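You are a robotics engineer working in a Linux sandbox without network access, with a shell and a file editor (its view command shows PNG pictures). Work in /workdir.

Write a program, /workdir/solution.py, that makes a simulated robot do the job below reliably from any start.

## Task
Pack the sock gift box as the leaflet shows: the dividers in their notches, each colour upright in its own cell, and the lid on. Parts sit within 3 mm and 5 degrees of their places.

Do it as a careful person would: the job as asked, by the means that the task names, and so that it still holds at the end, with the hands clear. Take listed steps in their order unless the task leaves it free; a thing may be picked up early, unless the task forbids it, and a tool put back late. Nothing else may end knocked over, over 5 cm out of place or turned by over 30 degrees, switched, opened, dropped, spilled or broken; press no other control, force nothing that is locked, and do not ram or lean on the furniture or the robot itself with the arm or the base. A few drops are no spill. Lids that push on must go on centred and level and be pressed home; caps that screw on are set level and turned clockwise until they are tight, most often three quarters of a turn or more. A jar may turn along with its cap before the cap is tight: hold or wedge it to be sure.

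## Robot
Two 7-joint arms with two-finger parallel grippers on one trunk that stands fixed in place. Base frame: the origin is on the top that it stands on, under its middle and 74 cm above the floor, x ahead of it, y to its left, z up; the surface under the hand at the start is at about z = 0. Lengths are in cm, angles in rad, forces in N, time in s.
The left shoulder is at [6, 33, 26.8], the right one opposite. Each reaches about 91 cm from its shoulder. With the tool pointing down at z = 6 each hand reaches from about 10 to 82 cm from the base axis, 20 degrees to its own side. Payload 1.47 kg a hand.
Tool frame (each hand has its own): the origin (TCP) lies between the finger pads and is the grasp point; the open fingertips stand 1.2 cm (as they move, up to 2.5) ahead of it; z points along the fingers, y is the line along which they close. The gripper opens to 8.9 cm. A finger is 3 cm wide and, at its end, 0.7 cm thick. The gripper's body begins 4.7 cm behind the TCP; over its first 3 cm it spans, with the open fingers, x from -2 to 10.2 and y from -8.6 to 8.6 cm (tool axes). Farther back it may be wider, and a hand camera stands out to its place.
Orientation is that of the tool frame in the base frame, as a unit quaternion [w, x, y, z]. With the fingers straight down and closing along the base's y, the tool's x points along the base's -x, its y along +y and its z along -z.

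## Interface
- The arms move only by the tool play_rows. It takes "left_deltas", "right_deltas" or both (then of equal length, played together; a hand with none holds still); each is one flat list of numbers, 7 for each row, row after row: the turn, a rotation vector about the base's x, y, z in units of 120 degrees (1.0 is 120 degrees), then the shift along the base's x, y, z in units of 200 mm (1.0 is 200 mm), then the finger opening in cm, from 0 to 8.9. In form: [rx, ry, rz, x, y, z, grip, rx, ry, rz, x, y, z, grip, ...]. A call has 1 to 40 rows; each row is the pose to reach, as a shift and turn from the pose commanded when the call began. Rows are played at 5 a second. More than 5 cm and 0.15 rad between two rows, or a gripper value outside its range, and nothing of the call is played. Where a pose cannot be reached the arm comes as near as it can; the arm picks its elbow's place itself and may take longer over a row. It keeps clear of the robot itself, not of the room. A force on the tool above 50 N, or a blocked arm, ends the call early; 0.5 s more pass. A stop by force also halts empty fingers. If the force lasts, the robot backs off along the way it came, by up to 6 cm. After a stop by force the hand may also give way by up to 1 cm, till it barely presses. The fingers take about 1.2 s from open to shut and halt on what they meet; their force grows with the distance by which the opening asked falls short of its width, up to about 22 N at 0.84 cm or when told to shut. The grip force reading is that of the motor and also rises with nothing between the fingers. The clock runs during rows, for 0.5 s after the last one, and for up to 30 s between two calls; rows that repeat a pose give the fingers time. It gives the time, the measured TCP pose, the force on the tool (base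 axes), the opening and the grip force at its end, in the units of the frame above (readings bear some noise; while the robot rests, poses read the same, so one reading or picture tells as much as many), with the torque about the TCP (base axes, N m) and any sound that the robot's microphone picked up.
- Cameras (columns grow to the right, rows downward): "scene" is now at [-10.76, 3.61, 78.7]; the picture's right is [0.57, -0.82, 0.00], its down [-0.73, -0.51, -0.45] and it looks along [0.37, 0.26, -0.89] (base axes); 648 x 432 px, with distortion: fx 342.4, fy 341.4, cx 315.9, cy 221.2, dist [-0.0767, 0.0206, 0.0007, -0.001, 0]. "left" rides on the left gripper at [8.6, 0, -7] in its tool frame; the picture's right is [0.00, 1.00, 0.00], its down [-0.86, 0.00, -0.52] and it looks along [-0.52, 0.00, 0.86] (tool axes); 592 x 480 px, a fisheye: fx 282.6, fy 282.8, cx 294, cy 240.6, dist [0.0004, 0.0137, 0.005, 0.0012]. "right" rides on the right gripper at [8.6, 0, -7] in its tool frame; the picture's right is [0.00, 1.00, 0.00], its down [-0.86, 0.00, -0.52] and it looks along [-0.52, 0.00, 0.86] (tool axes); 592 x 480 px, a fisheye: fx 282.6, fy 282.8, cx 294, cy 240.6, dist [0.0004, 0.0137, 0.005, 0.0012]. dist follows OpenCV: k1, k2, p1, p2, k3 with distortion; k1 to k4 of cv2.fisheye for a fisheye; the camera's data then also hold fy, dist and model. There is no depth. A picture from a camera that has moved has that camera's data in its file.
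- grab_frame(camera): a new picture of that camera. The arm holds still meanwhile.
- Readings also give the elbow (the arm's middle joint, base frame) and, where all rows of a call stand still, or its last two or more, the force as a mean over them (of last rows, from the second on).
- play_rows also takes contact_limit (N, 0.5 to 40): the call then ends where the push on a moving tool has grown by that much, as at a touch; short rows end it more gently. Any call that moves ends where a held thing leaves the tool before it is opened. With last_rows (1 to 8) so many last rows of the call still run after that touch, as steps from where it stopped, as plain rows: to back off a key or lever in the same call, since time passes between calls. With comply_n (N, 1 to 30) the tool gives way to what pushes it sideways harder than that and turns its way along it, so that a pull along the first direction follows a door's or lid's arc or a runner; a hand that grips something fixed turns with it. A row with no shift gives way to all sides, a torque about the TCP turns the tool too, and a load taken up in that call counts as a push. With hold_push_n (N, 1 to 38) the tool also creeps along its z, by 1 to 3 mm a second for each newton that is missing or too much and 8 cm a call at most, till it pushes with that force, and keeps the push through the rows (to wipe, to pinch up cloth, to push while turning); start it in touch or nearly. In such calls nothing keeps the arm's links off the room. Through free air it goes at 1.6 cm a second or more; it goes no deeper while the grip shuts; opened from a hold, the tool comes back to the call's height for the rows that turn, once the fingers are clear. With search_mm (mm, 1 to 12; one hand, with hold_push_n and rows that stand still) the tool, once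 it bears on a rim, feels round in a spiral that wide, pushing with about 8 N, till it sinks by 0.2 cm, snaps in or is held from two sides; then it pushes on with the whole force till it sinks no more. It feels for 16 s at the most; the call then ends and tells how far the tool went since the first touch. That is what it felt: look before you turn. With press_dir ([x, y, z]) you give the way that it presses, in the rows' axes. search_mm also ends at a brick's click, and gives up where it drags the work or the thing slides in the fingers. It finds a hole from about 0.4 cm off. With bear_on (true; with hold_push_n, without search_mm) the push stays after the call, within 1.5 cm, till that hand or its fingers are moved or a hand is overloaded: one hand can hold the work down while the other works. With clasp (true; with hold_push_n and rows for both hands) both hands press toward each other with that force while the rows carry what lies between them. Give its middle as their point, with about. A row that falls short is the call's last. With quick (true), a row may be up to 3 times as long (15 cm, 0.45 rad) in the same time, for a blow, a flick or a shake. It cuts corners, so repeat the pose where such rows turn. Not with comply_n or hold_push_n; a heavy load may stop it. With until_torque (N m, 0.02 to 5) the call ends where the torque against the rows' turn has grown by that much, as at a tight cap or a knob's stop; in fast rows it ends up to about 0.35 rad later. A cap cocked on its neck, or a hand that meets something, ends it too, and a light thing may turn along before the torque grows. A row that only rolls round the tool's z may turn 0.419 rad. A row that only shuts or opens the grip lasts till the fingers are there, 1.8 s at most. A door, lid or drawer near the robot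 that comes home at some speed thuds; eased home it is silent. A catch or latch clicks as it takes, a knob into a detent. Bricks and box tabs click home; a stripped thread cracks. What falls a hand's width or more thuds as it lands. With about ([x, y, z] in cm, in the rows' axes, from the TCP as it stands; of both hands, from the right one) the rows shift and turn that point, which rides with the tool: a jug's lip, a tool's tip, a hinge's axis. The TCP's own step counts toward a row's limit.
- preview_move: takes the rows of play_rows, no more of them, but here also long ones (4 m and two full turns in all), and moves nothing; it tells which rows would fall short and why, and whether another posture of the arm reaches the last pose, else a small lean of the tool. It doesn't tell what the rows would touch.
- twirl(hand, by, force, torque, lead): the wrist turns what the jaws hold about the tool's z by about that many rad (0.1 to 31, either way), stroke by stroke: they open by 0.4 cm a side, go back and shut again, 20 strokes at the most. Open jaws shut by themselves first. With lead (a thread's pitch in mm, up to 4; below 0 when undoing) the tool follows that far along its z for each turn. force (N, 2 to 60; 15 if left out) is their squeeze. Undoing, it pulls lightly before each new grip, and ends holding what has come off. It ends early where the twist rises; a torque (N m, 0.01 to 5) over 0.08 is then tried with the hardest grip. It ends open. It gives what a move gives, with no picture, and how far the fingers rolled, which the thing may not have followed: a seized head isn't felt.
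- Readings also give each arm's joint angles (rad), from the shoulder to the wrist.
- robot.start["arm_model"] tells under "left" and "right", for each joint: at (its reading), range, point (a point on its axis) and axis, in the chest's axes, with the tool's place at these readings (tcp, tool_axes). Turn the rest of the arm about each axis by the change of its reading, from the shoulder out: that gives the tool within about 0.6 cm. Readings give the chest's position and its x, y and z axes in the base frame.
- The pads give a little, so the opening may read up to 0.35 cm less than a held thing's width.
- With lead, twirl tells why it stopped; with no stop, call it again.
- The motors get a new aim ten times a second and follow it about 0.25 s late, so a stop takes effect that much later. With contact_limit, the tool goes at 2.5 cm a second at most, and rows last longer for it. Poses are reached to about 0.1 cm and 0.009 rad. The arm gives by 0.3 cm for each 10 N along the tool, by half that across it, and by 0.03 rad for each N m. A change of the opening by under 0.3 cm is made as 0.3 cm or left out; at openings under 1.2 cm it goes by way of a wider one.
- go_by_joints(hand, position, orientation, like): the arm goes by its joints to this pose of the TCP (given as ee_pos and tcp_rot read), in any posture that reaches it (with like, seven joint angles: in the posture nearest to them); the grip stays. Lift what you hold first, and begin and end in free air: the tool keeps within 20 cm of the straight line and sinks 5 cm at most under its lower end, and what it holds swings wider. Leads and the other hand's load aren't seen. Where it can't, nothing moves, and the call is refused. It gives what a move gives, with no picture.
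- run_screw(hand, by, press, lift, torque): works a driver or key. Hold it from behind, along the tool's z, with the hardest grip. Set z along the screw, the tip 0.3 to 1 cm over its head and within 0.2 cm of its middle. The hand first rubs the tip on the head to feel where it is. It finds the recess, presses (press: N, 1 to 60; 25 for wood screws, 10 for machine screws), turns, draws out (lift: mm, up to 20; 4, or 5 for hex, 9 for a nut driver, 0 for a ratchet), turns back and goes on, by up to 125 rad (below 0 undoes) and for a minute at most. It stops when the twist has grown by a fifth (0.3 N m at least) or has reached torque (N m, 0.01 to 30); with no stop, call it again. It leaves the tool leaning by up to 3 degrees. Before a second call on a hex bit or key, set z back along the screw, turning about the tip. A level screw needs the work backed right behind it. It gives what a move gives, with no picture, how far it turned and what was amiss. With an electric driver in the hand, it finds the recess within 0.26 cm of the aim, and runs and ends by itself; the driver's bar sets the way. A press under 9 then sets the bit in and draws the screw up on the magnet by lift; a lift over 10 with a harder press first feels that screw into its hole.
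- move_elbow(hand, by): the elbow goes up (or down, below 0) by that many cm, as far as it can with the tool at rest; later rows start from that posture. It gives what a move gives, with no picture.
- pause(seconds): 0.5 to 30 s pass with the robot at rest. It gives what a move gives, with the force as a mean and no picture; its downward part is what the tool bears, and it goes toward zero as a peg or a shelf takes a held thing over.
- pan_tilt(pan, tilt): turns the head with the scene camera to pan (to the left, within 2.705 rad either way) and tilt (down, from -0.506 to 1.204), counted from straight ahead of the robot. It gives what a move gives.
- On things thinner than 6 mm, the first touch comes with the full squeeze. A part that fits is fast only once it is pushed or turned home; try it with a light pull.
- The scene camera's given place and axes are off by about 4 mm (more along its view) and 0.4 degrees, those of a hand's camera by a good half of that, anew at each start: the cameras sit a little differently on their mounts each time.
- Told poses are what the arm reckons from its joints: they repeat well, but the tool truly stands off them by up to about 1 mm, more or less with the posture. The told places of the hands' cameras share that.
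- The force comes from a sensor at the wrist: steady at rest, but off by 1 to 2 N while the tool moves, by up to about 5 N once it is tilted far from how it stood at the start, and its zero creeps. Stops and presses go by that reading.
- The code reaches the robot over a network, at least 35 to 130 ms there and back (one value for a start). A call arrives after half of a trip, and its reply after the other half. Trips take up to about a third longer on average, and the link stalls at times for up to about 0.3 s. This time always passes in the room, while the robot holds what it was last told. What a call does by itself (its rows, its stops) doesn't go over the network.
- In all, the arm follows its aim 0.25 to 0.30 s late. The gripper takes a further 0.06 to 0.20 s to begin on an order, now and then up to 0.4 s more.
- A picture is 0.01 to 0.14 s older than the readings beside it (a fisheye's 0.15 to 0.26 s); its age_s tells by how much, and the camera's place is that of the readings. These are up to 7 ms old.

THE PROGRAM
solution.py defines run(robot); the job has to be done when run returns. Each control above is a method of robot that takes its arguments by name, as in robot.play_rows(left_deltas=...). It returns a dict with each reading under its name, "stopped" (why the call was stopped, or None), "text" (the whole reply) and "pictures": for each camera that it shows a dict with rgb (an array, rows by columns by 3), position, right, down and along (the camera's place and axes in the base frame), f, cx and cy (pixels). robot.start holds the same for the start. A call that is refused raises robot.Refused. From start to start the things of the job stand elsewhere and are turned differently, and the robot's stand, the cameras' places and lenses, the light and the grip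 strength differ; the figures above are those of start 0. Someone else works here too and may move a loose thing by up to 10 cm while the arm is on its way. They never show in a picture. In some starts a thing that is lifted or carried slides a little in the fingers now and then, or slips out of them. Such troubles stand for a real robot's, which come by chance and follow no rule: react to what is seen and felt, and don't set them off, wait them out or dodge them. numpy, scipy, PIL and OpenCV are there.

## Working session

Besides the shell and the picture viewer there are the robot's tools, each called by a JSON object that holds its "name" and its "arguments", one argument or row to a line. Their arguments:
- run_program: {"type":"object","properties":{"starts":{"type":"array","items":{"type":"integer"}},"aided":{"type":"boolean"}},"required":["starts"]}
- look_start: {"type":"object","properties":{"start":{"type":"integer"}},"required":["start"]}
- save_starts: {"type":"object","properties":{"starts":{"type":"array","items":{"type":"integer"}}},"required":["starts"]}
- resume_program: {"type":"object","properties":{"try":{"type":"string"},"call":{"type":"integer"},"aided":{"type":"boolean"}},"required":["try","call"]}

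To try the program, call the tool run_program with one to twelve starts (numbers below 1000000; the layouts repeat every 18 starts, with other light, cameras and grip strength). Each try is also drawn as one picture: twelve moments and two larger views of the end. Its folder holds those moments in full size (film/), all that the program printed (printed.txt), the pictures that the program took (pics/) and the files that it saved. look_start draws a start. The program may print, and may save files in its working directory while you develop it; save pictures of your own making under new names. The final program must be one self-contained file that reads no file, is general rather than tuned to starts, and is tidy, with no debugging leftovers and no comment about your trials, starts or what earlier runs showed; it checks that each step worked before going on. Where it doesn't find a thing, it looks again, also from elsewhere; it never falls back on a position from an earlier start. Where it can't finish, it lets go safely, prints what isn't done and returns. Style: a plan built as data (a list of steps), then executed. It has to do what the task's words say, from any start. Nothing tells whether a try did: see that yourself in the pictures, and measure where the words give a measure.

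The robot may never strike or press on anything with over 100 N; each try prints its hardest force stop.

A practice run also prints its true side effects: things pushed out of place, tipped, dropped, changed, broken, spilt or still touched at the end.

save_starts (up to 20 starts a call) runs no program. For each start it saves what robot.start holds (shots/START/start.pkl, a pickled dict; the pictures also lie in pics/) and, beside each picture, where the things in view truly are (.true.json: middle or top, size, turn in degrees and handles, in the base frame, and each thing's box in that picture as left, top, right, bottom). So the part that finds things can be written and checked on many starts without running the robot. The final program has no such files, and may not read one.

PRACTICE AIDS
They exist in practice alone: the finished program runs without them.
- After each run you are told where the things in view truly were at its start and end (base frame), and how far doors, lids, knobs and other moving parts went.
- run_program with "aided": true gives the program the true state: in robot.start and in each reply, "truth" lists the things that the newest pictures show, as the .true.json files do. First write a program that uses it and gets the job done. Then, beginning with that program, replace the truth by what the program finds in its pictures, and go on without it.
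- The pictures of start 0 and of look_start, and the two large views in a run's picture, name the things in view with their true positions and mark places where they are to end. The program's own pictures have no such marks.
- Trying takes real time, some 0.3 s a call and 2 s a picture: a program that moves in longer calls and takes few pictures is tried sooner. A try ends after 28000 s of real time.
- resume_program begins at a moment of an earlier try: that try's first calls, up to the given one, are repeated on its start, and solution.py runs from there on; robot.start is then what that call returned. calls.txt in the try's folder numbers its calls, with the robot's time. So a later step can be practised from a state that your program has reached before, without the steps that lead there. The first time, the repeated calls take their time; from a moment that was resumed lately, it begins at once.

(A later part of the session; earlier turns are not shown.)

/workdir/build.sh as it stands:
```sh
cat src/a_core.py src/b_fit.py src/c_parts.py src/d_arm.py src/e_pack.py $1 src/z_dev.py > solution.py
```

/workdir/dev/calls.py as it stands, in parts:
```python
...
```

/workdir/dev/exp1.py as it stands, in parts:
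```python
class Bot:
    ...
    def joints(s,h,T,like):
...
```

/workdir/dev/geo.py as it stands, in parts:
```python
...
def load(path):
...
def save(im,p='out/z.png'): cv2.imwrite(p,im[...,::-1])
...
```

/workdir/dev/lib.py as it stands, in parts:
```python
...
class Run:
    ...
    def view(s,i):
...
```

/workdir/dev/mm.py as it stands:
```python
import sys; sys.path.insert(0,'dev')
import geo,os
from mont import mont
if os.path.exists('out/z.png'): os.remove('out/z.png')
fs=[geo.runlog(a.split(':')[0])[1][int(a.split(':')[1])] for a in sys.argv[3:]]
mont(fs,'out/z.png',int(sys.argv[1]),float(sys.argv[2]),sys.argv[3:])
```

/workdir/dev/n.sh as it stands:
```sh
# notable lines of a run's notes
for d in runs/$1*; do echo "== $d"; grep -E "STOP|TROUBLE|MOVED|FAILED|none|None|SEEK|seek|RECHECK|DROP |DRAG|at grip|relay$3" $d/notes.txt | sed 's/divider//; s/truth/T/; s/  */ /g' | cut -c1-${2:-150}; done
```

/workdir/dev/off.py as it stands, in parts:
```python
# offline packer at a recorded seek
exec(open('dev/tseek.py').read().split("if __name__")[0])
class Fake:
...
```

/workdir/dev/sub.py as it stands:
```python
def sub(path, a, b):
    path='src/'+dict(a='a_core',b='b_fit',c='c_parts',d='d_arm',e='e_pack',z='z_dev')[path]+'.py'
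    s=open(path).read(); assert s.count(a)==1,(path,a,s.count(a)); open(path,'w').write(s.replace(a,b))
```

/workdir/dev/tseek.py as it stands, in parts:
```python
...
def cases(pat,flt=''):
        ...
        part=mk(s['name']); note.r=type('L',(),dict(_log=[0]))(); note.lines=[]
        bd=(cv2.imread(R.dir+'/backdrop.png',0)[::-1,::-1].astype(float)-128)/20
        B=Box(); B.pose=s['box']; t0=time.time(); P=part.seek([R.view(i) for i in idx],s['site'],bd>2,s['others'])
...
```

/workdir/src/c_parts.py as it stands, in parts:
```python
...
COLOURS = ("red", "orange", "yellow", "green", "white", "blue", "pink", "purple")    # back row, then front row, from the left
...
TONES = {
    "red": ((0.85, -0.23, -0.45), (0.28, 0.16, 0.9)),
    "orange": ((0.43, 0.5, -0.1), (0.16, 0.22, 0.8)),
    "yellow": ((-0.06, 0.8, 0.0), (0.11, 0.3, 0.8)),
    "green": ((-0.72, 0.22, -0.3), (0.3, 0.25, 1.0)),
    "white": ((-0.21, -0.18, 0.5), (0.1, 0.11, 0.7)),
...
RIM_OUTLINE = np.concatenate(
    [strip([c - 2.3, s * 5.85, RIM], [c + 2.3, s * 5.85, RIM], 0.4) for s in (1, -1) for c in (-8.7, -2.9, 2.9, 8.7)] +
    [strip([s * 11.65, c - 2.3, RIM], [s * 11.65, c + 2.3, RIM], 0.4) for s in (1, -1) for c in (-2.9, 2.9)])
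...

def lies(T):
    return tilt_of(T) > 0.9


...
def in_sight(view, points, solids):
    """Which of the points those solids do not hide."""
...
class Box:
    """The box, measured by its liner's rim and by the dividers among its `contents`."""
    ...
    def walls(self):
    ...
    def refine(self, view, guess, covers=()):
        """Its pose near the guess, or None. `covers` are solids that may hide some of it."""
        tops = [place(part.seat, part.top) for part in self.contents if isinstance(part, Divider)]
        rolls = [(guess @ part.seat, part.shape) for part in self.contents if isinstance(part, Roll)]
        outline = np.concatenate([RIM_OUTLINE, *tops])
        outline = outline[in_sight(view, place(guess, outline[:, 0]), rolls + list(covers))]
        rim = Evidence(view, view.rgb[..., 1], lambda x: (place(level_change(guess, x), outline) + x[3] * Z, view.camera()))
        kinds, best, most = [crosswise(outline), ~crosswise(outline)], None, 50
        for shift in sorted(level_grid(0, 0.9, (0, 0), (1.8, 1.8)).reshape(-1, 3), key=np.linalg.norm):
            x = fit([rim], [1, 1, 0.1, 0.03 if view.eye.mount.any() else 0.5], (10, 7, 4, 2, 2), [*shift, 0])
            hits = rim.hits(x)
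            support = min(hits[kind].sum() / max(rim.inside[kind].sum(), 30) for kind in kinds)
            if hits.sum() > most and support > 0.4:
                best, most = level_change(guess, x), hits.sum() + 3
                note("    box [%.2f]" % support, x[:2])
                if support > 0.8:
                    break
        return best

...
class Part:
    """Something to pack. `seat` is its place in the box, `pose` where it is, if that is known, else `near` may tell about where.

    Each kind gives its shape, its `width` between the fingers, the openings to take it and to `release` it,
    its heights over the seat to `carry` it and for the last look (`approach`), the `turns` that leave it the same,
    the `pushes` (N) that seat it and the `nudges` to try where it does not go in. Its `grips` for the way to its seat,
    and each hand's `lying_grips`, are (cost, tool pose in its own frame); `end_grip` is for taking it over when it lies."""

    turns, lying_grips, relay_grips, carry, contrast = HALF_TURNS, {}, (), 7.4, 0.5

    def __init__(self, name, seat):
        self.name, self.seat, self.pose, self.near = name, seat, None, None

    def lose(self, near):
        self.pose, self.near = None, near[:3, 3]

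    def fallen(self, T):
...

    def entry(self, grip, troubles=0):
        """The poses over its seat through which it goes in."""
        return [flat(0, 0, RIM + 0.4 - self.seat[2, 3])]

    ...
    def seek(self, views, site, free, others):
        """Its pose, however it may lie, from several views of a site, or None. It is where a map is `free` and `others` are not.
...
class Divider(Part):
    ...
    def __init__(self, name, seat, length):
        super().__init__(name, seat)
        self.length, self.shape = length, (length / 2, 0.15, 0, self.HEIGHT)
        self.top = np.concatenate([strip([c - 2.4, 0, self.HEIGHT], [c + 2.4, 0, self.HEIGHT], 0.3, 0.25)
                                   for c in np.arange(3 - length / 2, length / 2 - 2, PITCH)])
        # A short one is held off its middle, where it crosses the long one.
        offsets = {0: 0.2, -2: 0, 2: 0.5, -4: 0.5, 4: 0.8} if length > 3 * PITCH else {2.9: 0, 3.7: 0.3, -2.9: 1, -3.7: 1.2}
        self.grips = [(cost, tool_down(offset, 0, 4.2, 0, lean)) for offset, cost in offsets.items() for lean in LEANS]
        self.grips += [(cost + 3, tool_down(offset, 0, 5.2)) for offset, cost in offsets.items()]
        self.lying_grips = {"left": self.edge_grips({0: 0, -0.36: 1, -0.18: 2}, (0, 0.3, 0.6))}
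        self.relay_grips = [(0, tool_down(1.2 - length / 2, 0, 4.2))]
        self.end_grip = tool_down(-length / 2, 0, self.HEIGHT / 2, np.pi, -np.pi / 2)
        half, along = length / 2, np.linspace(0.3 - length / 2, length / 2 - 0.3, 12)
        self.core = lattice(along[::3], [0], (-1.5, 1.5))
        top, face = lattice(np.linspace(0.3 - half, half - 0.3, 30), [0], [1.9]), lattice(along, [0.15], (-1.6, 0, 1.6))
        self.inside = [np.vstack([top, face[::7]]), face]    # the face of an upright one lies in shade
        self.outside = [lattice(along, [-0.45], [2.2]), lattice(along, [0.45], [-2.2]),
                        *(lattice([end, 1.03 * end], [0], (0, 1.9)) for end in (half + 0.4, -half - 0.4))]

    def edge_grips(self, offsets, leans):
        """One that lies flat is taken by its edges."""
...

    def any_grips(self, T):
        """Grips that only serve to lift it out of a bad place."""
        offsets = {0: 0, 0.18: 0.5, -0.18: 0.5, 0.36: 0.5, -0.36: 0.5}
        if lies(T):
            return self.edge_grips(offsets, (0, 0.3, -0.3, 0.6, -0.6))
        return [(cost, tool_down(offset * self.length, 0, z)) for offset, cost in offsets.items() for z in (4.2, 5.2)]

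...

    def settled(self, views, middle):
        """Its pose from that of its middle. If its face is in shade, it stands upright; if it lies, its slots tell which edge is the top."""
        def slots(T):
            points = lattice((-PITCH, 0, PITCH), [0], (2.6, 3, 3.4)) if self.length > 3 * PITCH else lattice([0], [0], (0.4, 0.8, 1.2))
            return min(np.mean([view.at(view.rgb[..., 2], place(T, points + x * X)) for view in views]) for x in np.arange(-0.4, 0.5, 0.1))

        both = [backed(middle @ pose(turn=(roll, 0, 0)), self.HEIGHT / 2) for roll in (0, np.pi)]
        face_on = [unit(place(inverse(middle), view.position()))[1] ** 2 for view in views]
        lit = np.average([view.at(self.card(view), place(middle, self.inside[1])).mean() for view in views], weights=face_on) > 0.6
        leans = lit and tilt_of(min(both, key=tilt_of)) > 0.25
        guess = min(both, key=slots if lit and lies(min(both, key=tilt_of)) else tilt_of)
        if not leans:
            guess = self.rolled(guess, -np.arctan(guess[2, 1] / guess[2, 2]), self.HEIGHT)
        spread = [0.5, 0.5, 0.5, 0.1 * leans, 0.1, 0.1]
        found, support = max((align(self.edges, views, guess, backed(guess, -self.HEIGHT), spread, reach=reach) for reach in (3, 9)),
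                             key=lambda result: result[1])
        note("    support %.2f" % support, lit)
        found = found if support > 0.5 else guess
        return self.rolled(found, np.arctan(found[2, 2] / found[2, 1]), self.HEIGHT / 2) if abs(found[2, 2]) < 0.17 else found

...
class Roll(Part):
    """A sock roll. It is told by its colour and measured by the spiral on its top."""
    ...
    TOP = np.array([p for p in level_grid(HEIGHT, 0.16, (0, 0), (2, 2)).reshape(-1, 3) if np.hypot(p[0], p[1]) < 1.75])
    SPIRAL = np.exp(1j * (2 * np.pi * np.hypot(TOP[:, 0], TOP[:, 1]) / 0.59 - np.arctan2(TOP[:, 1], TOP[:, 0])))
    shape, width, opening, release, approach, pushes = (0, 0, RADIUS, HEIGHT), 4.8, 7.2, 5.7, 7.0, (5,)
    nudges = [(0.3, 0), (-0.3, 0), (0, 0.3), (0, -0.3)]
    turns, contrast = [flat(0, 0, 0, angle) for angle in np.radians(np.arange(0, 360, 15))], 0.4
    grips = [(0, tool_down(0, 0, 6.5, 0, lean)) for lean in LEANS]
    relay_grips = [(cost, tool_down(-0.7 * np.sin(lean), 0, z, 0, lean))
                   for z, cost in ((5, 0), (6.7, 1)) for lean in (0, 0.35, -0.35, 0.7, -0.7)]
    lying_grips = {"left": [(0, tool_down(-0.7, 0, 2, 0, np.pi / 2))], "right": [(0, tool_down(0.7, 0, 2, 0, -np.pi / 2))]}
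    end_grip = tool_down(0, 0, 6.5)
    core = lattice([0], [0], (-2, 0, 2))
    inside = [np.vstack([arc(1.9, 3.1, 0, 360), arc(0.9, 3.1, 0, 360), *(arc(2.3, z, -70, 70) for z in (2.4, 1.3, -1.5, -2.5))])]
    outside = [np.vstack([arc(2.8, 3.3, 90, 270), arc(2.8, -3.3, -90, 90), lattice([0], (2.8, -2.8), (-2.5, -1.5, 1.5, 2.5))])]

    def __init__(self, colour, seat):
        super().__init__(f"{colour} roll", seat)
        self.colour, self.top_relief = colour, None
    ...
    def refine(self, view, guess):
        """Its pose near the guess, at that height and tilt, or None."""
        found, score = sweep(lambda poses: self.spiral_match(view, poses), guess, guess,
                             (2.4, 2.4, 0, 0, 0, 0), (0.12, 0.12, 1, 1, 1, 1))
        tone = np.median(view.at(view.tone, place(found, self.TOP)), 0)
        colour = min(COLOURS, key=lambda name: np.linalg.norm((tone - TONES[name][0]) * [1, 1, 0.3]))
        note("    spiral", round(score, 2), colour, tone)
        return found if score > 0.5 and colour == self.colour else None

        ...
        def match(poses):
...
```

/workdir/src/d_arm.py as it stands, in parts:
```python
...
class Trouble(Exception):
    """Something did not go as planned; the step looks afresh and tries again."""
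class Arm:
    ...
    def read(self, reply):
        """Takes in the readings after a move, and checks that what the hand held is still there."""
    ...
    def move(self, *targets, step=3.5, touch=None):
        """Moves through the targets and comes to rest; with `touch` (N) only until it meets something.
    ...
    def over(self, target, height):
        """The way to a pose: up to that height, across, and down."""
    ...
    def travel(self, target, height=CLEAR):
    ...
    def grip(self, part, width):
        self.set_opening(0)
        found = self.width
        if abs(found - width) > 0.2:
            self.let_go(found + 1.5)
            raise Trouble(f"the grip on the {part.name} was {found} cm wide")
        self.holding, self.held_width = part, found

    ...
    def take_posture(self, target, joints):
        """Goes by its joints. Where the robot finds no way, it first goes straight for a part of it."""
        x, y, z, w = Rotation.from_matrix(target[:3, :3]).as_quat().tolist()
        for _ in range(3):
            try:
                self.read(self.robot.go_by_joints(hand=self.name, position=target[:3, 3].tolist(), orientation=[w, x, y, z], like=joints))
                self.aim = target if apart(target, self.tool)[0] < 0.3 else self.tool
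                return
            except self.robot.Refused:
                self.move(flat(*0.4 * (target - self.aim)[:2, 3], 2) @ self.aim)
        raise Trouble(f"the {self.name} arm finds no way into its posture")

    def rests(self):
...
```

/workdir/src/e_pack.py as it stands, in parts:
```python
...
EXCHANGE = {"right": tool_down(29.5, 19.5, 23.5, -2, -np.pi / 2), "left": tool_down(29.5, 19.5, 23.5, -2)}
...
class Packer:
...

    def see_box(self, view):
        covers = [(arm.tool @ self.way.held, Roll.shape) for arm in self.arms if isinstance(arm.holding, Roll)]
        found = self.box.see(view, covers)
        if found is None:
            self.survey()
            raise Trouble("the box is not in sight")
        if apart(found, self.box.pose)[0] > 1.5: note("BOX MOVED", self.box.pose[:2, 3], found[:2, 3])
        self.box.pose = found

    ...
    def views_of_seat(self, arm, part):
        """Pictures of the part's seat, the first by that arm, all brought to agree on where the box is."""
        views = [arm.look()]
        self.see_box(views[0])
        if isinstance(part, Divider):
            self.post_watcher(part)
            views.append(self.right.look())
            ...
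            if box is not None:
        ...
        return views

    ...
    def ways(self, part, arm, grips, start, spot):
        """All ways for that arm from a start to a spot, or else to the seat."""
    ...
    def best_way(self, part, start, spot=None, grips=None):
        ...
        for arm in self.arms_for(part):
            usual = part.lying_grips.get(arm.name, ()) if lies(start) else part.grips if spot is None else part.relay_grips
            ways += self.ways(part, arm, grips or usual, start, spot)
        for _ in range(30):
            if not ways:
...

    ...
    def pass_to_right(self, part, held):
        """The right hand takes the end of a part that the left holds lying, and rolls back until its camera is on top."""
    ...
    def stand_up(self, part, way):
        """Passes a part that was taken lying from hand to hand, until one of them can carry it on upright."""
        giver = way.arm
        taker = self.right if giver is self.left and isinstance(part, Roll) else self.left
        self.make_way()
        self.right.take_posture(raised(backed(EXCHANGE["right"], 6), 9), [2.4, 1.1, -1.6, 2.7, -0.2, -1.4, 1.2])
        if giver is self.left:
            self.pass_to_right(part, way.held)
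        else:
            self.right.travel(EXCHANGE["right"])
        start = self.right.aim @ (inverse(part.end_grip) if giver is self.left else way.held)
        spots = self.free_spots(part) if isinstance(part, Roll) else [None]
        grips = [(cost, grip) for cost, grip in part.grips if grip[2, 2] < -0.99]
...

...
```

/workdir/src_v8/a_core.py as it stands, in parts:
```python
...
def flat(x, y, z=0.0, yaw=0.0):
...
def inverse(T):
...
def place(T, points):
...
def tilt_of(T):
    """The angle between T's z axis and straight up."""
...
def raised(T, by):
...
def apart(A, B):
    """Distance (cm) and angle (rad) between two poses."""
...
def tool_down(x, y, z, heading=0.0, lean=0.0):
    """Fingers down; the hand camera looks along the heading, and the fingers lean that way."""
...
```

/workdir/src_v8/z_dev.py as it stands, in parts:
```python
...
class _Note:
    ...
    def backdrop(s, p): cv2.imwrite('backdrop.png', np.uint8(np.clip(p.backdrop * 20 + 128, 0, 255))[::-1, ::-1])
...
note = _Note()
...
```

```bash
cd /workdir; python - <<'E'
exec(open('dev/sub.py').read())
sub('d','''        """Goes by its joints. Where the robot finds no way, it first goes straight for a part of it."""
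        x, y, z, w = Rotation.from_matrix(target[:3, :3]).as_quat().tolist()
        for _ in range(3):
            try:
                self.read(self.robot.go_by_joints(hand=self.name, position=target[:3, 3].tolist(), orientation=[w, x, y, z], like=joints))
                self.aim = target if apart(target, self.tool)[0] < 0.3 else self.tool
                return
            except self.robot.Refused:
                self.move(flat(*0.4 * (target - self.aim)[:2, 3], 2) @ self.aim)
        raise Trouble(f"the {self.name} arm finds no way into its posture")
''','''        x, y, z, w = Rotation.from_matrix(target[:3, :3]).as_quat().tolist()
        self.read(self.robot.go_by_joints(hand=self.name, position=target[:3, 3].tolist(), orientation=[w, x, y, z], like=joints))
        self.aim = target if apart(target, self.tool)[0] < 0.3 else self.tool
''')
# covers
sub('c','''        rolls = [(guess @ part.seat, part.shape) for part in self.contents if isinstance(part, Roll)]
        outline = np.concatenate([RIM_OUTLINE, *tops])
        outline = outline[in_sight(view, place(guess, outline[:, 0]), rolls + list(covers))]
''','''        covers = [*covers, *(solid for part in self.contents for solid in part.covers(guess @ part.seat))]
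        outline = np.concatenate([RIM_OUTLINE, *tops])
        outline = outline[in_sight(view, place(guess, outline[:, 0]), covers)]
''')
sub('c','''    def entry(self, grip, troubles=0):
        """The poses over''','''    def covers(self, T):
        """The solids with which, in that pose, it hides the box."""
        return []

    def entry(self, grip, troubles=0):
        """The poses over''')
sub('c','''    def any_grips(self, T):
        """Grips that only serve to lift it out of a bad place: from''','''    def covers(self, T):
        return [(T, self.shape)]

    def any_grips(self, T):
        """Grips that only serve to lift it out of a bad place: from''')
sub('c','''    def settled(self, views, middle):
        """Its pose from that of its ribbon's''','''    def covers(self, T):
        return [(T, (12.3, 0.7, 0, self.TOP)), (T, (0.7, 6.5, 0, self.TOP)), (raised(T, self.TOP), (0, 0, 2.2, 3))]

    def settled(self, views, middle):
        """Its pose from that of its ribbon's''')
sub('e','''    def see_box(self, view):
        covers = [(arm.tool @ self.way.held, Roll.shape) for arm in self.arms if isinstance(arm.holding, Roll)]
''','''    def see_box(self, view, covers=()):
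''')
sub('e','''        self.see_box(views[0])
        if isinstance(part, Divider):''','''        self.see_box(views[0], part.covers(arm.tool @ self.way.seen if arm.holding else self.box.pose @ part.seat))
        if isinstance(part, Divider):''')
# lying picks by the left alone
sub('c','''self.lying_grips = {"left": self.edge_grips({0: 0, -0.36: 1, -0.18: 2}, (0, 0.3, 0.6))}''','''self.lying_grips = self.edge_grips({0: 0, -0.36: 1, -0.18: 2}, (0, 0.3, 0.6))''')
sub('c','''lying_grips = {"left": [(0, tool_down(-0.7, 0, 2, 0, np.pi / 2))], "right": [(0, tool_down(0.7, 0, 2, 0, -np.pi / 2))]}''','''lying_grips = [(0, tool_down(-0.7, 0, 2, 0, np.pi / 2))]''')
sub('c','''HALF_TURNS, {}, (), 7.4''','''HALF_TURNS, (), (), 7.4''')
sub('c','''and each hand's `lying_grips`, are (cost, tool pose in its own frame); `end_grip` is for taking it over when it lies."""''','''and the left hand's `lying_grips`, are (cost, tool pose in its own frame); with `end_grip` the right hand takes it over."""''')
sub('e','''            usual = part.lying_grips.get(arm.name, ()) if lies(start) else part.grips if spot is None else part.relay_grips
            ways += self.ways(part, arm, grips or usual, start, spot)
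''','''            upright = part.grips if spot is None else part.relay_grips
            lying = part.lying_grips if arm is self.left else ()
            ways += self.ways(part, arm, grips or (lying if lies(start) else upright), start, spot)
''')
sub('e','''        """Passes a part that was taken lying from hand to hand, until one of them can carry it on upright."""
        giver = way.arm
        taker = self.right if giver is self.left and isinstance(part, Roll) else self.left
''','''        """Passes a part that the left hand took lying to the right one, which carries a roll on upright and hands a divider back."""
        taker = self.right if isinstance(part, Roll) else self.left
''')
sub('e','''        if giver is self.left:
            self.pass_to_right(part, way.held)
        else:
            self.right.travel(EXCHANGE["right"])
        start = self.right.aim @ (inverse(part.end_grip) if giver is self.left else way.held)
''','''        self.pass_to_right(part, way.held)
        start = self.right.aim @ inverse(part.end_grip)
''')
E
python dev/mm.py 3 0.8 35_67:339 35_67:353 35_67:407 35_63:175 35_63:178 35_63:181;  sh dev/n.sh 035_start63 170 "|SLIP| cost |LAY|DRAG" | head -30; python dev/calls.py 35_67 358 368 | cut -c1-130
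```

```text
== runs/035_start63
34 long left cost 0.2 
65 short left cost 0.0 
95 short left cost 0.0 
125 short left cost 0.3 
156 red roll right cost 1.1 
162 at grip None
162 TROUBLE the red roll is not between the fingers as expected
177 SEEK red roll [ 29.25 -15.75 0. ] (([ 24.64, -20.62, 3.1 ]), 0) T [([24.6, -20.7, 3.1], -114.0, 0)]
180 red roll right cost 3.2 
186 at grip None
186 TROUBLE the red roll is not between the fingers as expected
198 SEEK red roll [ 24.64 -20.62 0. ] (([ 24.87, -20.32, 3.1 ]), 0) T [([24.6, -20.7, 3.1], -114.0, 0)]
201 red roll right cost 3.2 
209 DROP red roll 1 9 [32.66, 8.11, 14.27]
210 SLIP red roll right [32.66 8.11 14.27]
210 TROUBLE the red roll slipped from the fingers
228 seek 0.58 6269 [0.46 0.77 0.47]
228 SEEK red roll [27.67 12.25 3.1 ] (([24.61, 12.41, 3.58]), 81) T [([35.4, -0.5, 2.4], -120.0, 90)]
242 seek 0.67 20383 [0.79 0.45 0.15 0.65 0.38 0.61]
242 SEEK red roll [26.35 12.62 -1.08] (([26.19, 12.39, 2.01]), 5) T [([35.4, -0.5, 2.4], -120.0, 90)]
247 red roll right cost 1.1 after 1
250 red roll right cost 1.1 after 1
252 red roll right cost 1.1 
254 red roll right cost 1.1 
259 red roll left cost 1.1 after 3
262 red roll left cost 1.1 after 1
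266 red roll right cost 1.2 after 1
275 red roll left cost 3.4 after 7
279 red roll right cost 2.3 after 1
358 preview_move every row is in reach
359 preview_move every row is in reach
360 play left 20 t 755.5 [36.33, 22.93, 16.98] F [-0.4, 0.1, 0.1] M [-0.01, -0.06, -0.01] w 7.16  
361 play left 15 t 759.1 [36.36, 22.97, 10.71] F [-0.5, -0.1, -0.2] M [0.01, -0.05, -0.01] w 7.16  
362 play left 10 t 761.8 [36.42, 22.98, 7.21] F [-0.1, 0.0, 0.1] M [0.01, -0.02, -0.02] w 7.16  
363 play left 7 t 763.8 [35.91, 22.63, 4.76] F [-0.9, 0.1, 0.1] M [-0.01, -0.12, -0.01] w 7.16  
364 play left 3 t 765.6 [35.92, 22.63, 4.76] F [-0.9, 0.2, 0.2] M [-0.03, -0.13, 0.01] w 5.0  
365 play left 3 t 767.1 [35.92, 22.63, 4.76] F [-0.7, 0.1, -0.1] M [-0.01, -0.09, 0.0] w 5.36  
366 play left 3 t 768.5 [35.92, 22.64, 4.76] F [-0.8, 0.0, -0.1] M [0.0, -0.11, 0.0] w 6.44  
367 paus right 0 t 770.6 [36.9, -41.32, 28.01] F [0.2, 0.5, 0.3] M [-0.09, 0.03, 0.0] w 0.0  
368 play left 3 t 771.8 [35.92, 22.63, 4.76] F [-0.7, 0.2, 0.0] M [-0.02, -0.1, 0.0] w 6.44  Traceback (most recent call last):
  File "/workdir/dev/mm.py", line 5, in <module>
    fs=[geo.runlog(a.split(':')[0])[1][int(a.split(':')[1])] for a in sys.argv[3:]]
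        ~~~~~~~~~~~~~~~~~~~~~~~~~~~~~~^^^^^^^^^^^^^^^^^^^^^^
KeyError: 175
```

```bash
cd /workdir; python - <<'E'
exec(open('dev/sub.py').read())
sub('d','abs(found - width) > 0.2:','abs(found - width) > max(0.2, 0.08 * width):')
E
sed -n '/^156/,/^210/p' runs/035_start63/notes.txt | cut -c1-120 | grep -v box;  python dev/calls.py 35_63 210 243 | grep pic;  python dev/mm.py 3 0.8 35_63:162 35_63:183 35_63:186 35_63:207 35_63:228 35_63:242 
```

```text
156 red roll right cost 1.1  
159     spiral 0.81 red [ 0.95 -0.25 -0.74]
162     spiral 0.32 red [ 1.17 -0.15 -1.22]
162   at grip None
162 TROUBLE the red roll is not between the fingers as expected
177     spiral 0.58 red [ 0.91 -0.23 -0.38]
177     spiral 0.64 red [ 0.86 -0.23 -0.35]
177     spiral 0.76 red [ 0.93 -0.24 -0.45]
177     spiral 0.58 red [ 0.91 -0.23 -0.38]
177     spiral 0.63 red [ 0.86 -0.23 -0.35]
177     spiral 0.76 red [ 0.93 -0.24 -0.45]
177   SEEK red roll [ 29.25 -15.75   0.  ] (([ 24.64, -20.62,   3.1 ]), 0) truth [([24.6, -20.7, 3.1], -114.0, 0)]
180 red roll right cost 3.2  
183     spiral 0.83 red [ 0.74 -0.23 -0.32]
186     spiral 0.82 pink [ 0.44 -0.21 -0.5 ]
186   at grip None
186 TROUBLE the red roll is not between the fingers as expected
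198     spiral 0.51 red [ 0.86 -0.23 -0.37]
198     spiral 0.6 red [ 0.79 -0.22 -0.39]
198     spiral 0.51 red [ 0.86 -0.23 -0.37]
198     spiral 0.6 red [ 0.79 -0.22 -0.39]
198   SEEK red roll [ 24.64 -20.62   0.  ] (([ 24.87, -20.32,   3.1 ]), 0) truth [([24.6, -20.7, 3.1], -114.0, 0)]
201 red roll right cost 3.2  
204     spiral 0.81 red [ 0.94 -0.25 -0.54]
207     spiral 0.76 red [ 0.95 -0.27 -0.88]
209 DROP red roll 1 9 [32.66, 8.11, 14.27]
210 SLIP red roll right [32.66  8.11 14.27]
219 pic left
222 pic left
228 pic right
232 pic left
239 pic right
242 pic right
```

```bash
cd /workdir; sh build.sh; cat > dev/tcol.py <<'E'
exec(open('dev/lib.py').read())
import glob,re
S=[]
for d in sorted(glob.glob('runs/0[123]*/notes.txt')):
    for l in open(d):
        m=re.match(r'(\d+) +spiral ([\d.]+) (\w+) \[(.*)\]',l)
        if m and float(m[2])>.5: S.append((d[5:-10],m[1],m[3],np.array(m[4].split(),float)))
print(len(S))
W=np.array(TONES['white'][0])
def dist(t,name):
    return min(np.linalg.norm((t-(TONES[name][0]+k*(W-TONES[name][0])*[1,1,0]))*[1,1,.3]) for k in (-.2,0,.2,.4))
def old(t,name): return np.linalg.norm((t-TONES[name][0])*[1,1,.3])
for f in old,dist:
    out=[]
    for d,i,c,t in S:
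        D=sorted((f(t,n),n) for n in COLOURS); out.append((round(D[1][0]-D[0][0],2),d,i,c,D[0][1],D[1][1],t.tolist()))
    for o in sorted(out)[:12]: print(o)
    print([o for o in out if o[3]!=o[4]])
im=np.full((900,900,3),255,np.uint8)
cs=dict(zip(COLOURS,[(255,0,0),(255,140,0),(200,200,0),(0,160,0),(120,120,120),(0,0,255),(255,120,200),(120,0,160)]))
for d,i,c,t in S: cv2.circle(im,(int(420+t[0]*330),int(450-t[1]*330)),2,cs[c],-1)
geo.save(im)
E
python dev/tcol.py
```

```text
1885
(np.float64(0.06), '035_start63', '186', 'pink', 'pink', 'red', [0.44, -0.21, -0.5])
(np.float64(0.06), '035_start71', '190', 'pink', 'pink', 'red', [0.42, -0.28, -0.85])
(np.float64(0.07), '024_start38', '167', 'red', 'red', 'pink', [0.49, -0.17, -0.76])
(np.float64(0.07), '035_start71', '219', 'pink', 'pink', 'red', [0.42, -0.26, -0.73])
(np.float64(0.09), '020_start18', '202', 'pink', 'red', 'pink', [0.48, -0.18, -1.01])
(np.float64(0.09), '035_start71', '248', 'pink', 'pink', 'red', [0.42, -0.23, -0.58])
(np.float64(0.13), '024_start46', '189', 'orange', 'orange', 'pink', [0.3, 0.11, -0.55])
(np.float64(0.13), '035_start62', '226', 'orange', 'orange', 'pink', [0.28, 0.12, -0.48])
(np.float64(0.14), '024_start44', '189', 'orange', 'orange', 'pink', [0.27, 0.13, -0.39])
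(np.float64(0.17), '024_start47', '207', 'yellow', 'yellow', 'orange', [-0.14, 0.4, -0.07])
(np.float64(0.17), '033_start65', '265', 'yellow', 'yellow', 'orange', [-0.1, 0.45, -0.36])
(np.float64(0.17), '033_start67', '454', 'white', 'white', 'pink', [-0.15, -0.14, -0.73])
[(np.float64(0.09), '020_start18', '202', 'pink', 'red', 'pink', [0.48, -0.18, -1.01])]
(np.float64(0.02), '033_start67', '454', 'white', 'white', 'pink', [-0.15, -0.14, -0.73])
(np.float64(0.03), '033_start67', '590', 'white', 'white', 'pink', [-0.15, -0.13, -0.72])
(np.float64(0.05), '024_start42', '291', 'pink', 'pink', 'red', [0.24, -0.38, -0.43])
(np.float64(0.06), '020_start19', '404', 'pink', 'pink', 'purple', [0.21, -0.41, -0.48])
(np.float64(0.06), '020_start19', '468', 'pink', 'pink', 'red', [0.23, -0.42, -0.49])
(np.float64(0.07), '019_start11', '382', 'pink', 'pink', 'red', [0.23, -0.37, -0.36])
(np.float64(0.07), '024_start38', '319', 'pink', 'pink', 'red', [0.24, -0.4, -0.41])
(np.float64(0.08), '033_start65', '414', 'pink', 'pink', 'red', [0.24, -0.35, -0.27])
(np.float64(0.09), '018_start6', '283', 'pink', 'pink', 'red', [0.24, -0.39, -0.32])
(np.float64(0.09), '024_start48', '341', 'pink', 'pink', 'red', [0.25, -0.37, -0.26])
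(np.float64(0.1), '018_start11', '546', 'pink', 'pink', 'red', [0.23, -0.37, -0.26])
(np.float64(0.1), '019_start17', '329', 'pink', 'pink', 'red', [0.24, -0.36, -0.24])
[(np.float64(0.3), '020_start18', '202', 'pink', 'red', 'pink', [0.48, -0.18, -1.01]), (np.float64(0.31), '035_start63', '186', 'pink', 'red', 'pink', [0.44, -0.21, -0.5]), (np.float64(0.24), '035_start71', '190', 'pink', 'red', 'pink', [0.42, -0.28, -0.85]), (np.float64(0.25), '035_start71', '219', 'pink', 'red', 'pink', [0.42, -0.26, -0.73]), (np.float64(0.29), '035_start71', '248', 'pink', 'red', 'pink', [0.42, -0.23, -0.58])]
```

View /workdir/out/z.png

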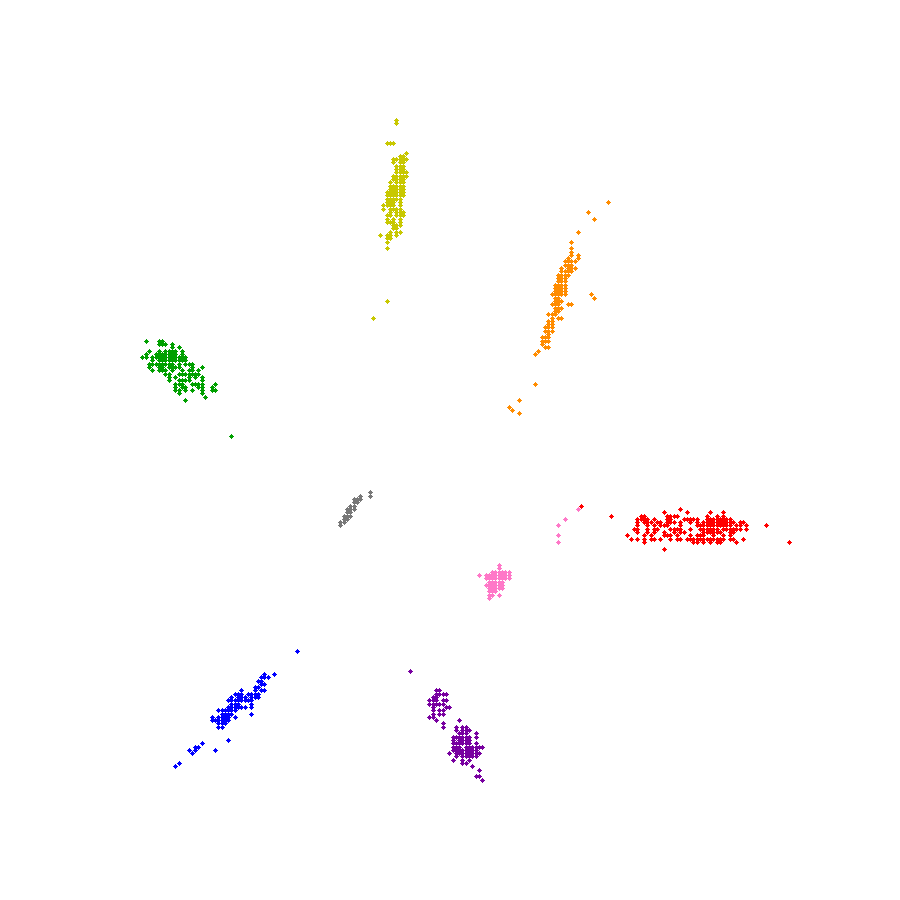

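```bash
cd /workdir; sed -i 's/\*\[1,1,0\]))\*\[1,1,.3\])/*[1,1,0]))*[1,1,0])/; s/for f in old,dist/for f in dist,/' dev/tcol.py; python dev/tcol.py; python - <<'E'
exec(open('dev/sub.py').read())
sub('c','''        colour = min(COLOURS, key=lambda name: np.linalg.norm((tone - TONES[name][0]) * [1, 1, 0.3]))
''','''        colour = nearest_colour(tone)
''')
sub('c','''def lies(T):''','''def nearest_colour(tone):
    """Which of the rolls' colours a tone is. Sheen may wash a colour out towards white."""
    hues, washed = np.array([TONES[name][0][:2] for name in COLOURS]), np.linspace(-0.2, 0.4, 7)[:, None, None]
    return COLOURS[np.linalg.norm(hues + washed * (TONES["white"][0][:2] - hues) - tone[:2], axis=-1).min(0).argmin()]


def lies(T):''')
E
python dev/mm.py 3 0.8 35_63:219 35_63:222 35_63:228 35_67:339 35_67:353 35_67:407
```

```text
1885
(np.float64(0.11), '035_start71', '190', 'pink', 'red', 'pink', [0.42, -0.28, -0.85])
(np.float64(0.14), '035_start71', '219', 'pink', 'red', 'pink', [0.42, -0.26, -0.73])
(np.float64(0.17), '024_start46', '189', 'orange', 'orange', 'red', [0.3, 0.11, -0.55])
(np.float64(0.19), '033_start65', '411', 'pink', 'pink', 'red', [0.27, -0.37, 0.03])
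(np.float64(0.19), '033_start65', '414', 'pink', 'pink', 'red', [0.24, -0.35, -0.27])
(np.float64(0.19), '033_start65', '425', 'pink', 'pink', 'red', [0.27, -0.37, 0.19])
(np.float64(0.19), '033_start65', '451', 'pink', 'pink', 'purple', [0.21, -0.45, 0.45])
(np.float64(0.2), '018_start11', '582', 'pink', 'pink', 'purple', [0.21, -0.44, 0.31])
(np.float64(0.2), '018_start12', '341', 'pink', 'pink', 'red', [0.26, -0.37, 0.13])
(np.float64(0.2), '019_start17', '325', 'pink', 'pink', 'red', [0.26, -0.37, 0.1])
(np.float64(0.2), '019_start17', '339', 'pink', 'pink', 'red', [0.26, -0.37, 0.18])
(np.float64(0.2), '023_start21', '422', 'pink', 'pink', 'red', [0.26, -0.37, 0.16])
[(np.float64(0.23), '020_start18', '202', 'pink', 'red', 'pink', [0.48, -0.18, -1.01]), (np.float64(0.23), '035_start63', '186', 'pink', 'red', 'pink', [0.44, -0.21, -0.5]), (np.float64(0.11), '035_start71', '190', 'pink', 'red', 'pink', [0.42, -0.28, -0.85]), (np.float64(0.14), '035_start71', '219', 'pink', 'red', 'pink', [0.42, -0.26, -0.73]), (np.float64(0.2), '035_start71', '248', 'pink', 'red', 'pink', [0.42, -0.23, -0.58])]
```

View /workdir/out/z.png

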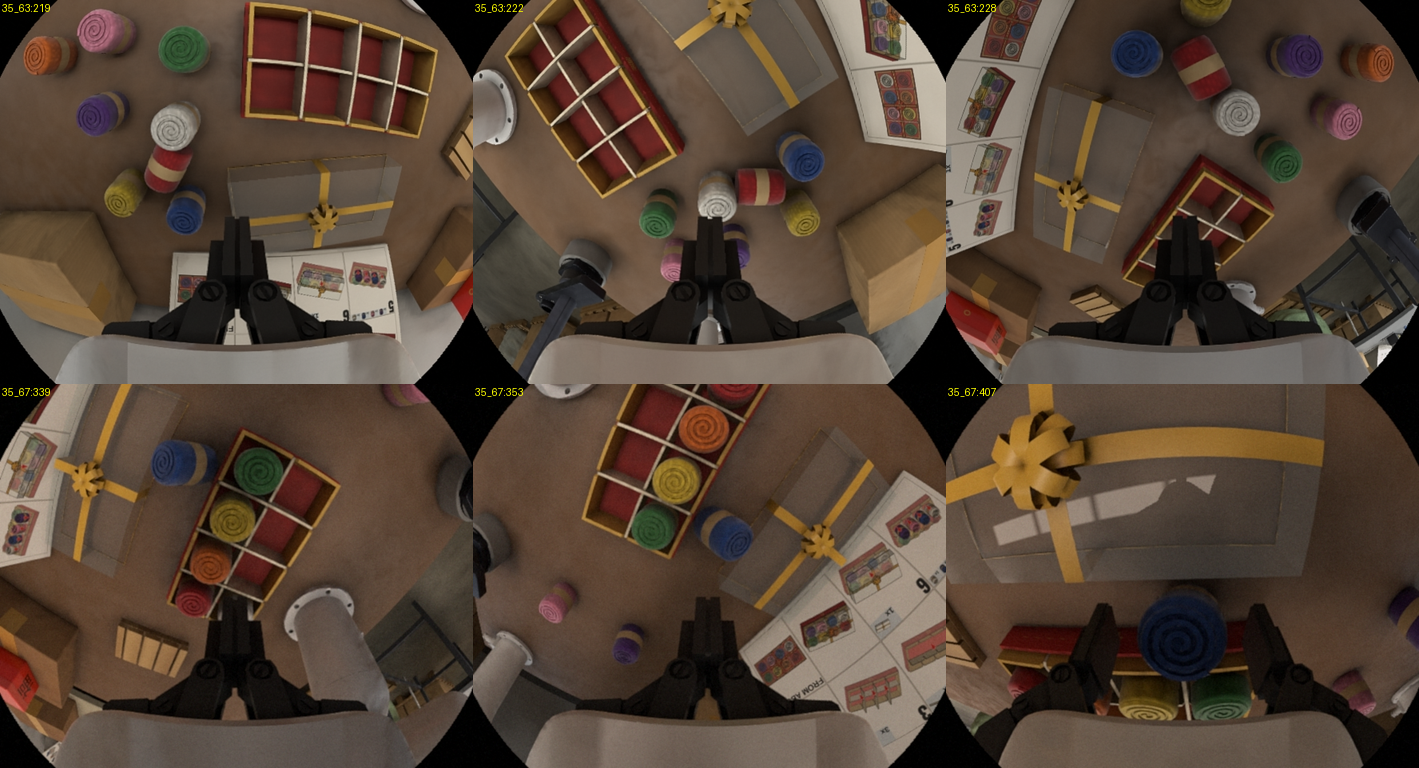

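```bash
cd /workdir; sh build.sh; cat > dev/rcache.py <<'E'
__name__='x'
exec(open('dev/tseek.py').read())
out=[]
for d,R,s,idx,t in cases('0[23]*','ROLL'):
    if t is None:
        T=[t for l in R.log[:s['i']+1] if isinstance(l[2],dict) for t in l[2].get('truth',[]) if s['name'].replace(' roll','') in t['name']]; t=T[-1]
    out.append(dict(run=d[1:3]+'_'+d[9:],s=s,idx=idx,t=t))
pickle.dump(out,open('out/rcases.pkl','wb')); print(len(out), collections.Counter(min(c['t']['tilt'],200)//20*20 for c in out))
E
python dev/rcache.py; cat > dev/rseek.py <<'E'
# rseek.py PART NPARTS [variant file]
exec(open('dev/lib.py').read())
import pickle
if len(sys.argv)>3: exec(open(sys.argv[3]).read())
C=pickle.load(open('out/rcases.pkl','rb')); n0=0; sel=[]
for c in C:
    d=np.hypot(*np.subtract(c['t']['centre'],c['s']['site'])[:2])
    if c['t']['tilt']==0: n0+=1
    if d<19 and (c['t']['tilt']!=0 or n0%3==0): sel.append(c)
last=None
for c in sel[int(sys.argv[1])::int(sys.argv[2])]:
    if last!=c['run']: R=Run(c['run']); last=c['run']
    s,t=c['s'],c['t']; part=Roll(s['name'].split()[0],np.eye(4)); note.r=type('L',(),dict(_log=[0]))(); note.lines=[]
    bd=(cv2.imread(R.dir+'/backdrop.png',0)[::-1,::-1].astype(float)-128)/20
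    B=Box(); B.pose=s['box']; t0=time.time()
    P=part.seek([R.view(i) for i in c['idx']],s['site'],bd>2,s['others']+(B.walls() if globals().get('WALLS') else []))
    e=None if P is None else place(P,[0,0,3.1])-t['centre']; tl=None if P is None else round(np.degrees(tilt_of(P)))
    ok=P is not None and np.linalg.norm(e)<.6 and abs(min(tl,180-tl)-min(t['tilt'],180-t['tilt']))<12
    print('ok ' if ok else 'BAD',c['run'],s['i'],part.colour,len(c['idx']),' '.join(l.split()[2] for l in note.lines),'T',t['centre'][2],t['tilt'],None if P is None else (np.round(e,1).tolist(),tl),'%.1fs'%(time.time()-t0),flush=True)
E
cat > dev/rs.sh <<'E'
(OMP_NUM_THREADS=1 python dev/rseek.py 0 2 $1 > out/o1.txt 2>&1) & OMP_NUM_THREADS=1 python dev/rseek.py 1 2 $1 > out/o2.txt 2>&1; wait
cat out/o1.txt out/o2.txt | sort -k2,3 > out/o.txt; grep -v ^ok out/o.txt; grep -c ^ok out/o.txt
E
time sh dev/rs.sh
```

```text
119 Counter({0: 61, 80: 31, 180: 11, 40: 9, 20: 7})
BAD 23_21 204 orange 3 0.62 T 3.1 0 ([0.0, -0.6, -0.8], 28) 1.3s
BAD 23_21 382 blue 3 0.69 T 3.1 0 ([0.1, 0.1, -0.2], 15) 1.1s
BAD 23_22 195 orange 3 0.53 T 5.4 49 ([0.5, -0.1, -0.7], 48) 1.3s
BAD 23_22 496 white 3 0.76 T 3.5 0 ([-0.4, -0.7, 0.2], 26) 1.4s
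BAD 23_23 365 white 3 0.57 T 3.1 180 ([15.6, 24.7, 0.2], 39) 1.0s
BAD 23_23 407 white 3 0.76 T 3.1 180 ([-0.3, -0.1, 3.2], 5) 1.3s
BAD 23_23 438 white 3 0.77 T 3.1 180 ([-0.3, 0.3, 0.5], 7) 1.0s
BAD 23_23 469 white 3 0.75 T 3.1 180 ([-0.6, 0.7, 0.4], 25) 1.4s
BAD 24_38 221 yellow 3 0.63 T 3.1 0 ([0.5, -0.6, -0.1], 30) 1.1s
BAD 24_48 370 pink 3 0.73 T 3.5 0 ([-0.8, -0.3, -0.1], 25) 1.5s
BAD 33_63 182 red 3 0.63 T 3.1 0 ([-0.1, -0.3, 0.4], 12) 1.4s
BAD 33_63 597 yellow 3 0.67 T 3.1 0 ([0.2, 0.5, 0.2], 23) 1.5s
BAD 33_63 649 green 3 0.72 T 5.9 44 ([0.1, -0.0, -0.7], 42) 1.4s
BAD 33_63 663 green 6 0.78 T 5.9 44 ([0.1, 0.0, -0.7], 39) 2.6s
BAD 33_64 187 red 3 0.67 T 3.1 0 ([-0.0, -0.2, 0.3], 29) 1.6s
BAD 33_64 440 purple 3 0.69 T 3.1 0 ([0.0, -1.0, -0.2], 40) 1.3s
BAD 33_65 379 blue 3 0.66 T 3.1 0 ([-0.2, -0.5, 2.9], 19) 1.4s
BAD 33_66 391 white 3 0.77 T 3.1 180 ([-0.4, 0.1, 3.6], 14) 1.0s
BAD 33_66 407 white 6 0.78 T 3.1 180 ([-0.6, 0.2, 3.7], 18) 2.3s
BAD 33_66 501 white 5 0.72 T 3.1 180 ([0.0, 0.1, 3.7], 5) 1.7s
BAD 33_66 535 white 3 0.73 T 3.1 180 ([0.1, 0.1, 4.1], 3) 1.3s
BAD 33_66 549 white 6 0.75 T 3.1 180 ([-0.6, -0.1, 3.3], 23) 1.9s
BAD 33_66 583 white 3 0.74 T 3.1 180 ([-0.3, 0.6, 0.5], 24) 1.0s
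BAD 33_66 597 white 6 0.77 T 3.1 180 ([-0.6, 0.3, 3.5], 23) 2.5s
BAD 33_67 217 red 3 0.55 T 5.6 49 ([1.7, -14.6, -2.4], 63) 1.0s
BAD 33_67 229 red 6 0.62 T 5.6 49 ([-4.7, -5.0, -3.2], 90) 2.0s
BAD 33_67 311 orange 3 0.63 T 3.1 0 ([0.3, -0.0, 0.3], 30) 1.0s
BAD 33_68 360 white 3 0.76 T 3.1 0 ([-0.0, 0.3, 3.3], 6) 1.6s
BAD 33_70 197 orange 3 0.61 T 3.1 0 ([-0.2, -0.2, -0.7], 18) 1.6s
BAD 33_70 322 yellow 3 0.66 T 3.5 0 ([0.3, 0.0, 0.7], 27) 1.6s
BAD 33_71 209 orange 3 0.52 T 5.4 58 ([-0.0, -0.7, -1.3], 65) 1.6s
BAD 33_71 224 orange 6 0.60 T 5.4 58 ([0.2, -0.0, -1.8], 59) 1.9s
BAD 35_62 411 purple 3 0.69 T 3.1 0 ([-0.1, 0.1, -0.5], 19) 1.5s
BAD 35_63 228 red 3 0.58 T 2.4 90 ([-10.8, 12.9, 1.2], 81) 1.3s
BAD 35_63 242 red 6 0.65 T 2.4 90 ([-10.7, 13.0, 1.4], 81) 2.4s
BAD 35_67 258 green 3 0.67 T 3.1 0 ([-0.8, 0.0, 0.0], 28) 1.2s
BAD 35_67 339 blue 3 0.69 T 3.7 34 ([0.0, -0.1, -0.7], 34) 1.2s
BAD 35_67 353 blue 6 0.73 T 3.7 34 ([0.0, -0.0, -0.7], 32) 1.9s
BAD 35_67 383 blue 3 0.69 T 3.7 28 ([1.4, 0.0, -0.5], 28) 1.1s
BAD 35_67 397 blue 6 0.73 T 3.7 28 ([-0.2, 0.2, -0.7], 30) 2.6s
BAD 35_69 328 white 3 0.74 T 3.5 0 ([-0.6, -0.2, 0.7], 13) 1.2s
BAD 35_70 346 pink 3 0.73 T 3.1 0 ([0.6, -0.3, 0.1], 27) 1.1s
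BAD 35_71 202 red 2 0.61 T 3.1 0 ([-0.7, -0.1, -1.5], 36) 1.1s
BAD 35_71 335 yellow 3 0.61 T 3.7 34 ([0.3, -0.1, -0.7], 28) 1.4s
BAD 35_71 349 yellow 6 0.69 T 3.7 34 ([0.4, -0.1, -1.3], 25) 2.6s
BAD 35_71 377 yellow 3 0.66 T 3.1 0 ([0.6, -0.3, -0.1], 28) 1.5s
BAD 35_71 502 blue 3 0.75 T 6.7 89 ([0.3, -0.4, -0.4], 88) 1.3s
BAD 35_71 516 blue 6 0.75 T 6.7 89 ([0.4, -0.2, -0.6], 90) 2.5s
BAD 35_71 581 blue 6 0.72 T 6.7 89 ([0.4, -0.2, -0.5], 89) 2.4s
27
real	1m1.541s
user	1m49.091s
sys	0m10.720s
```

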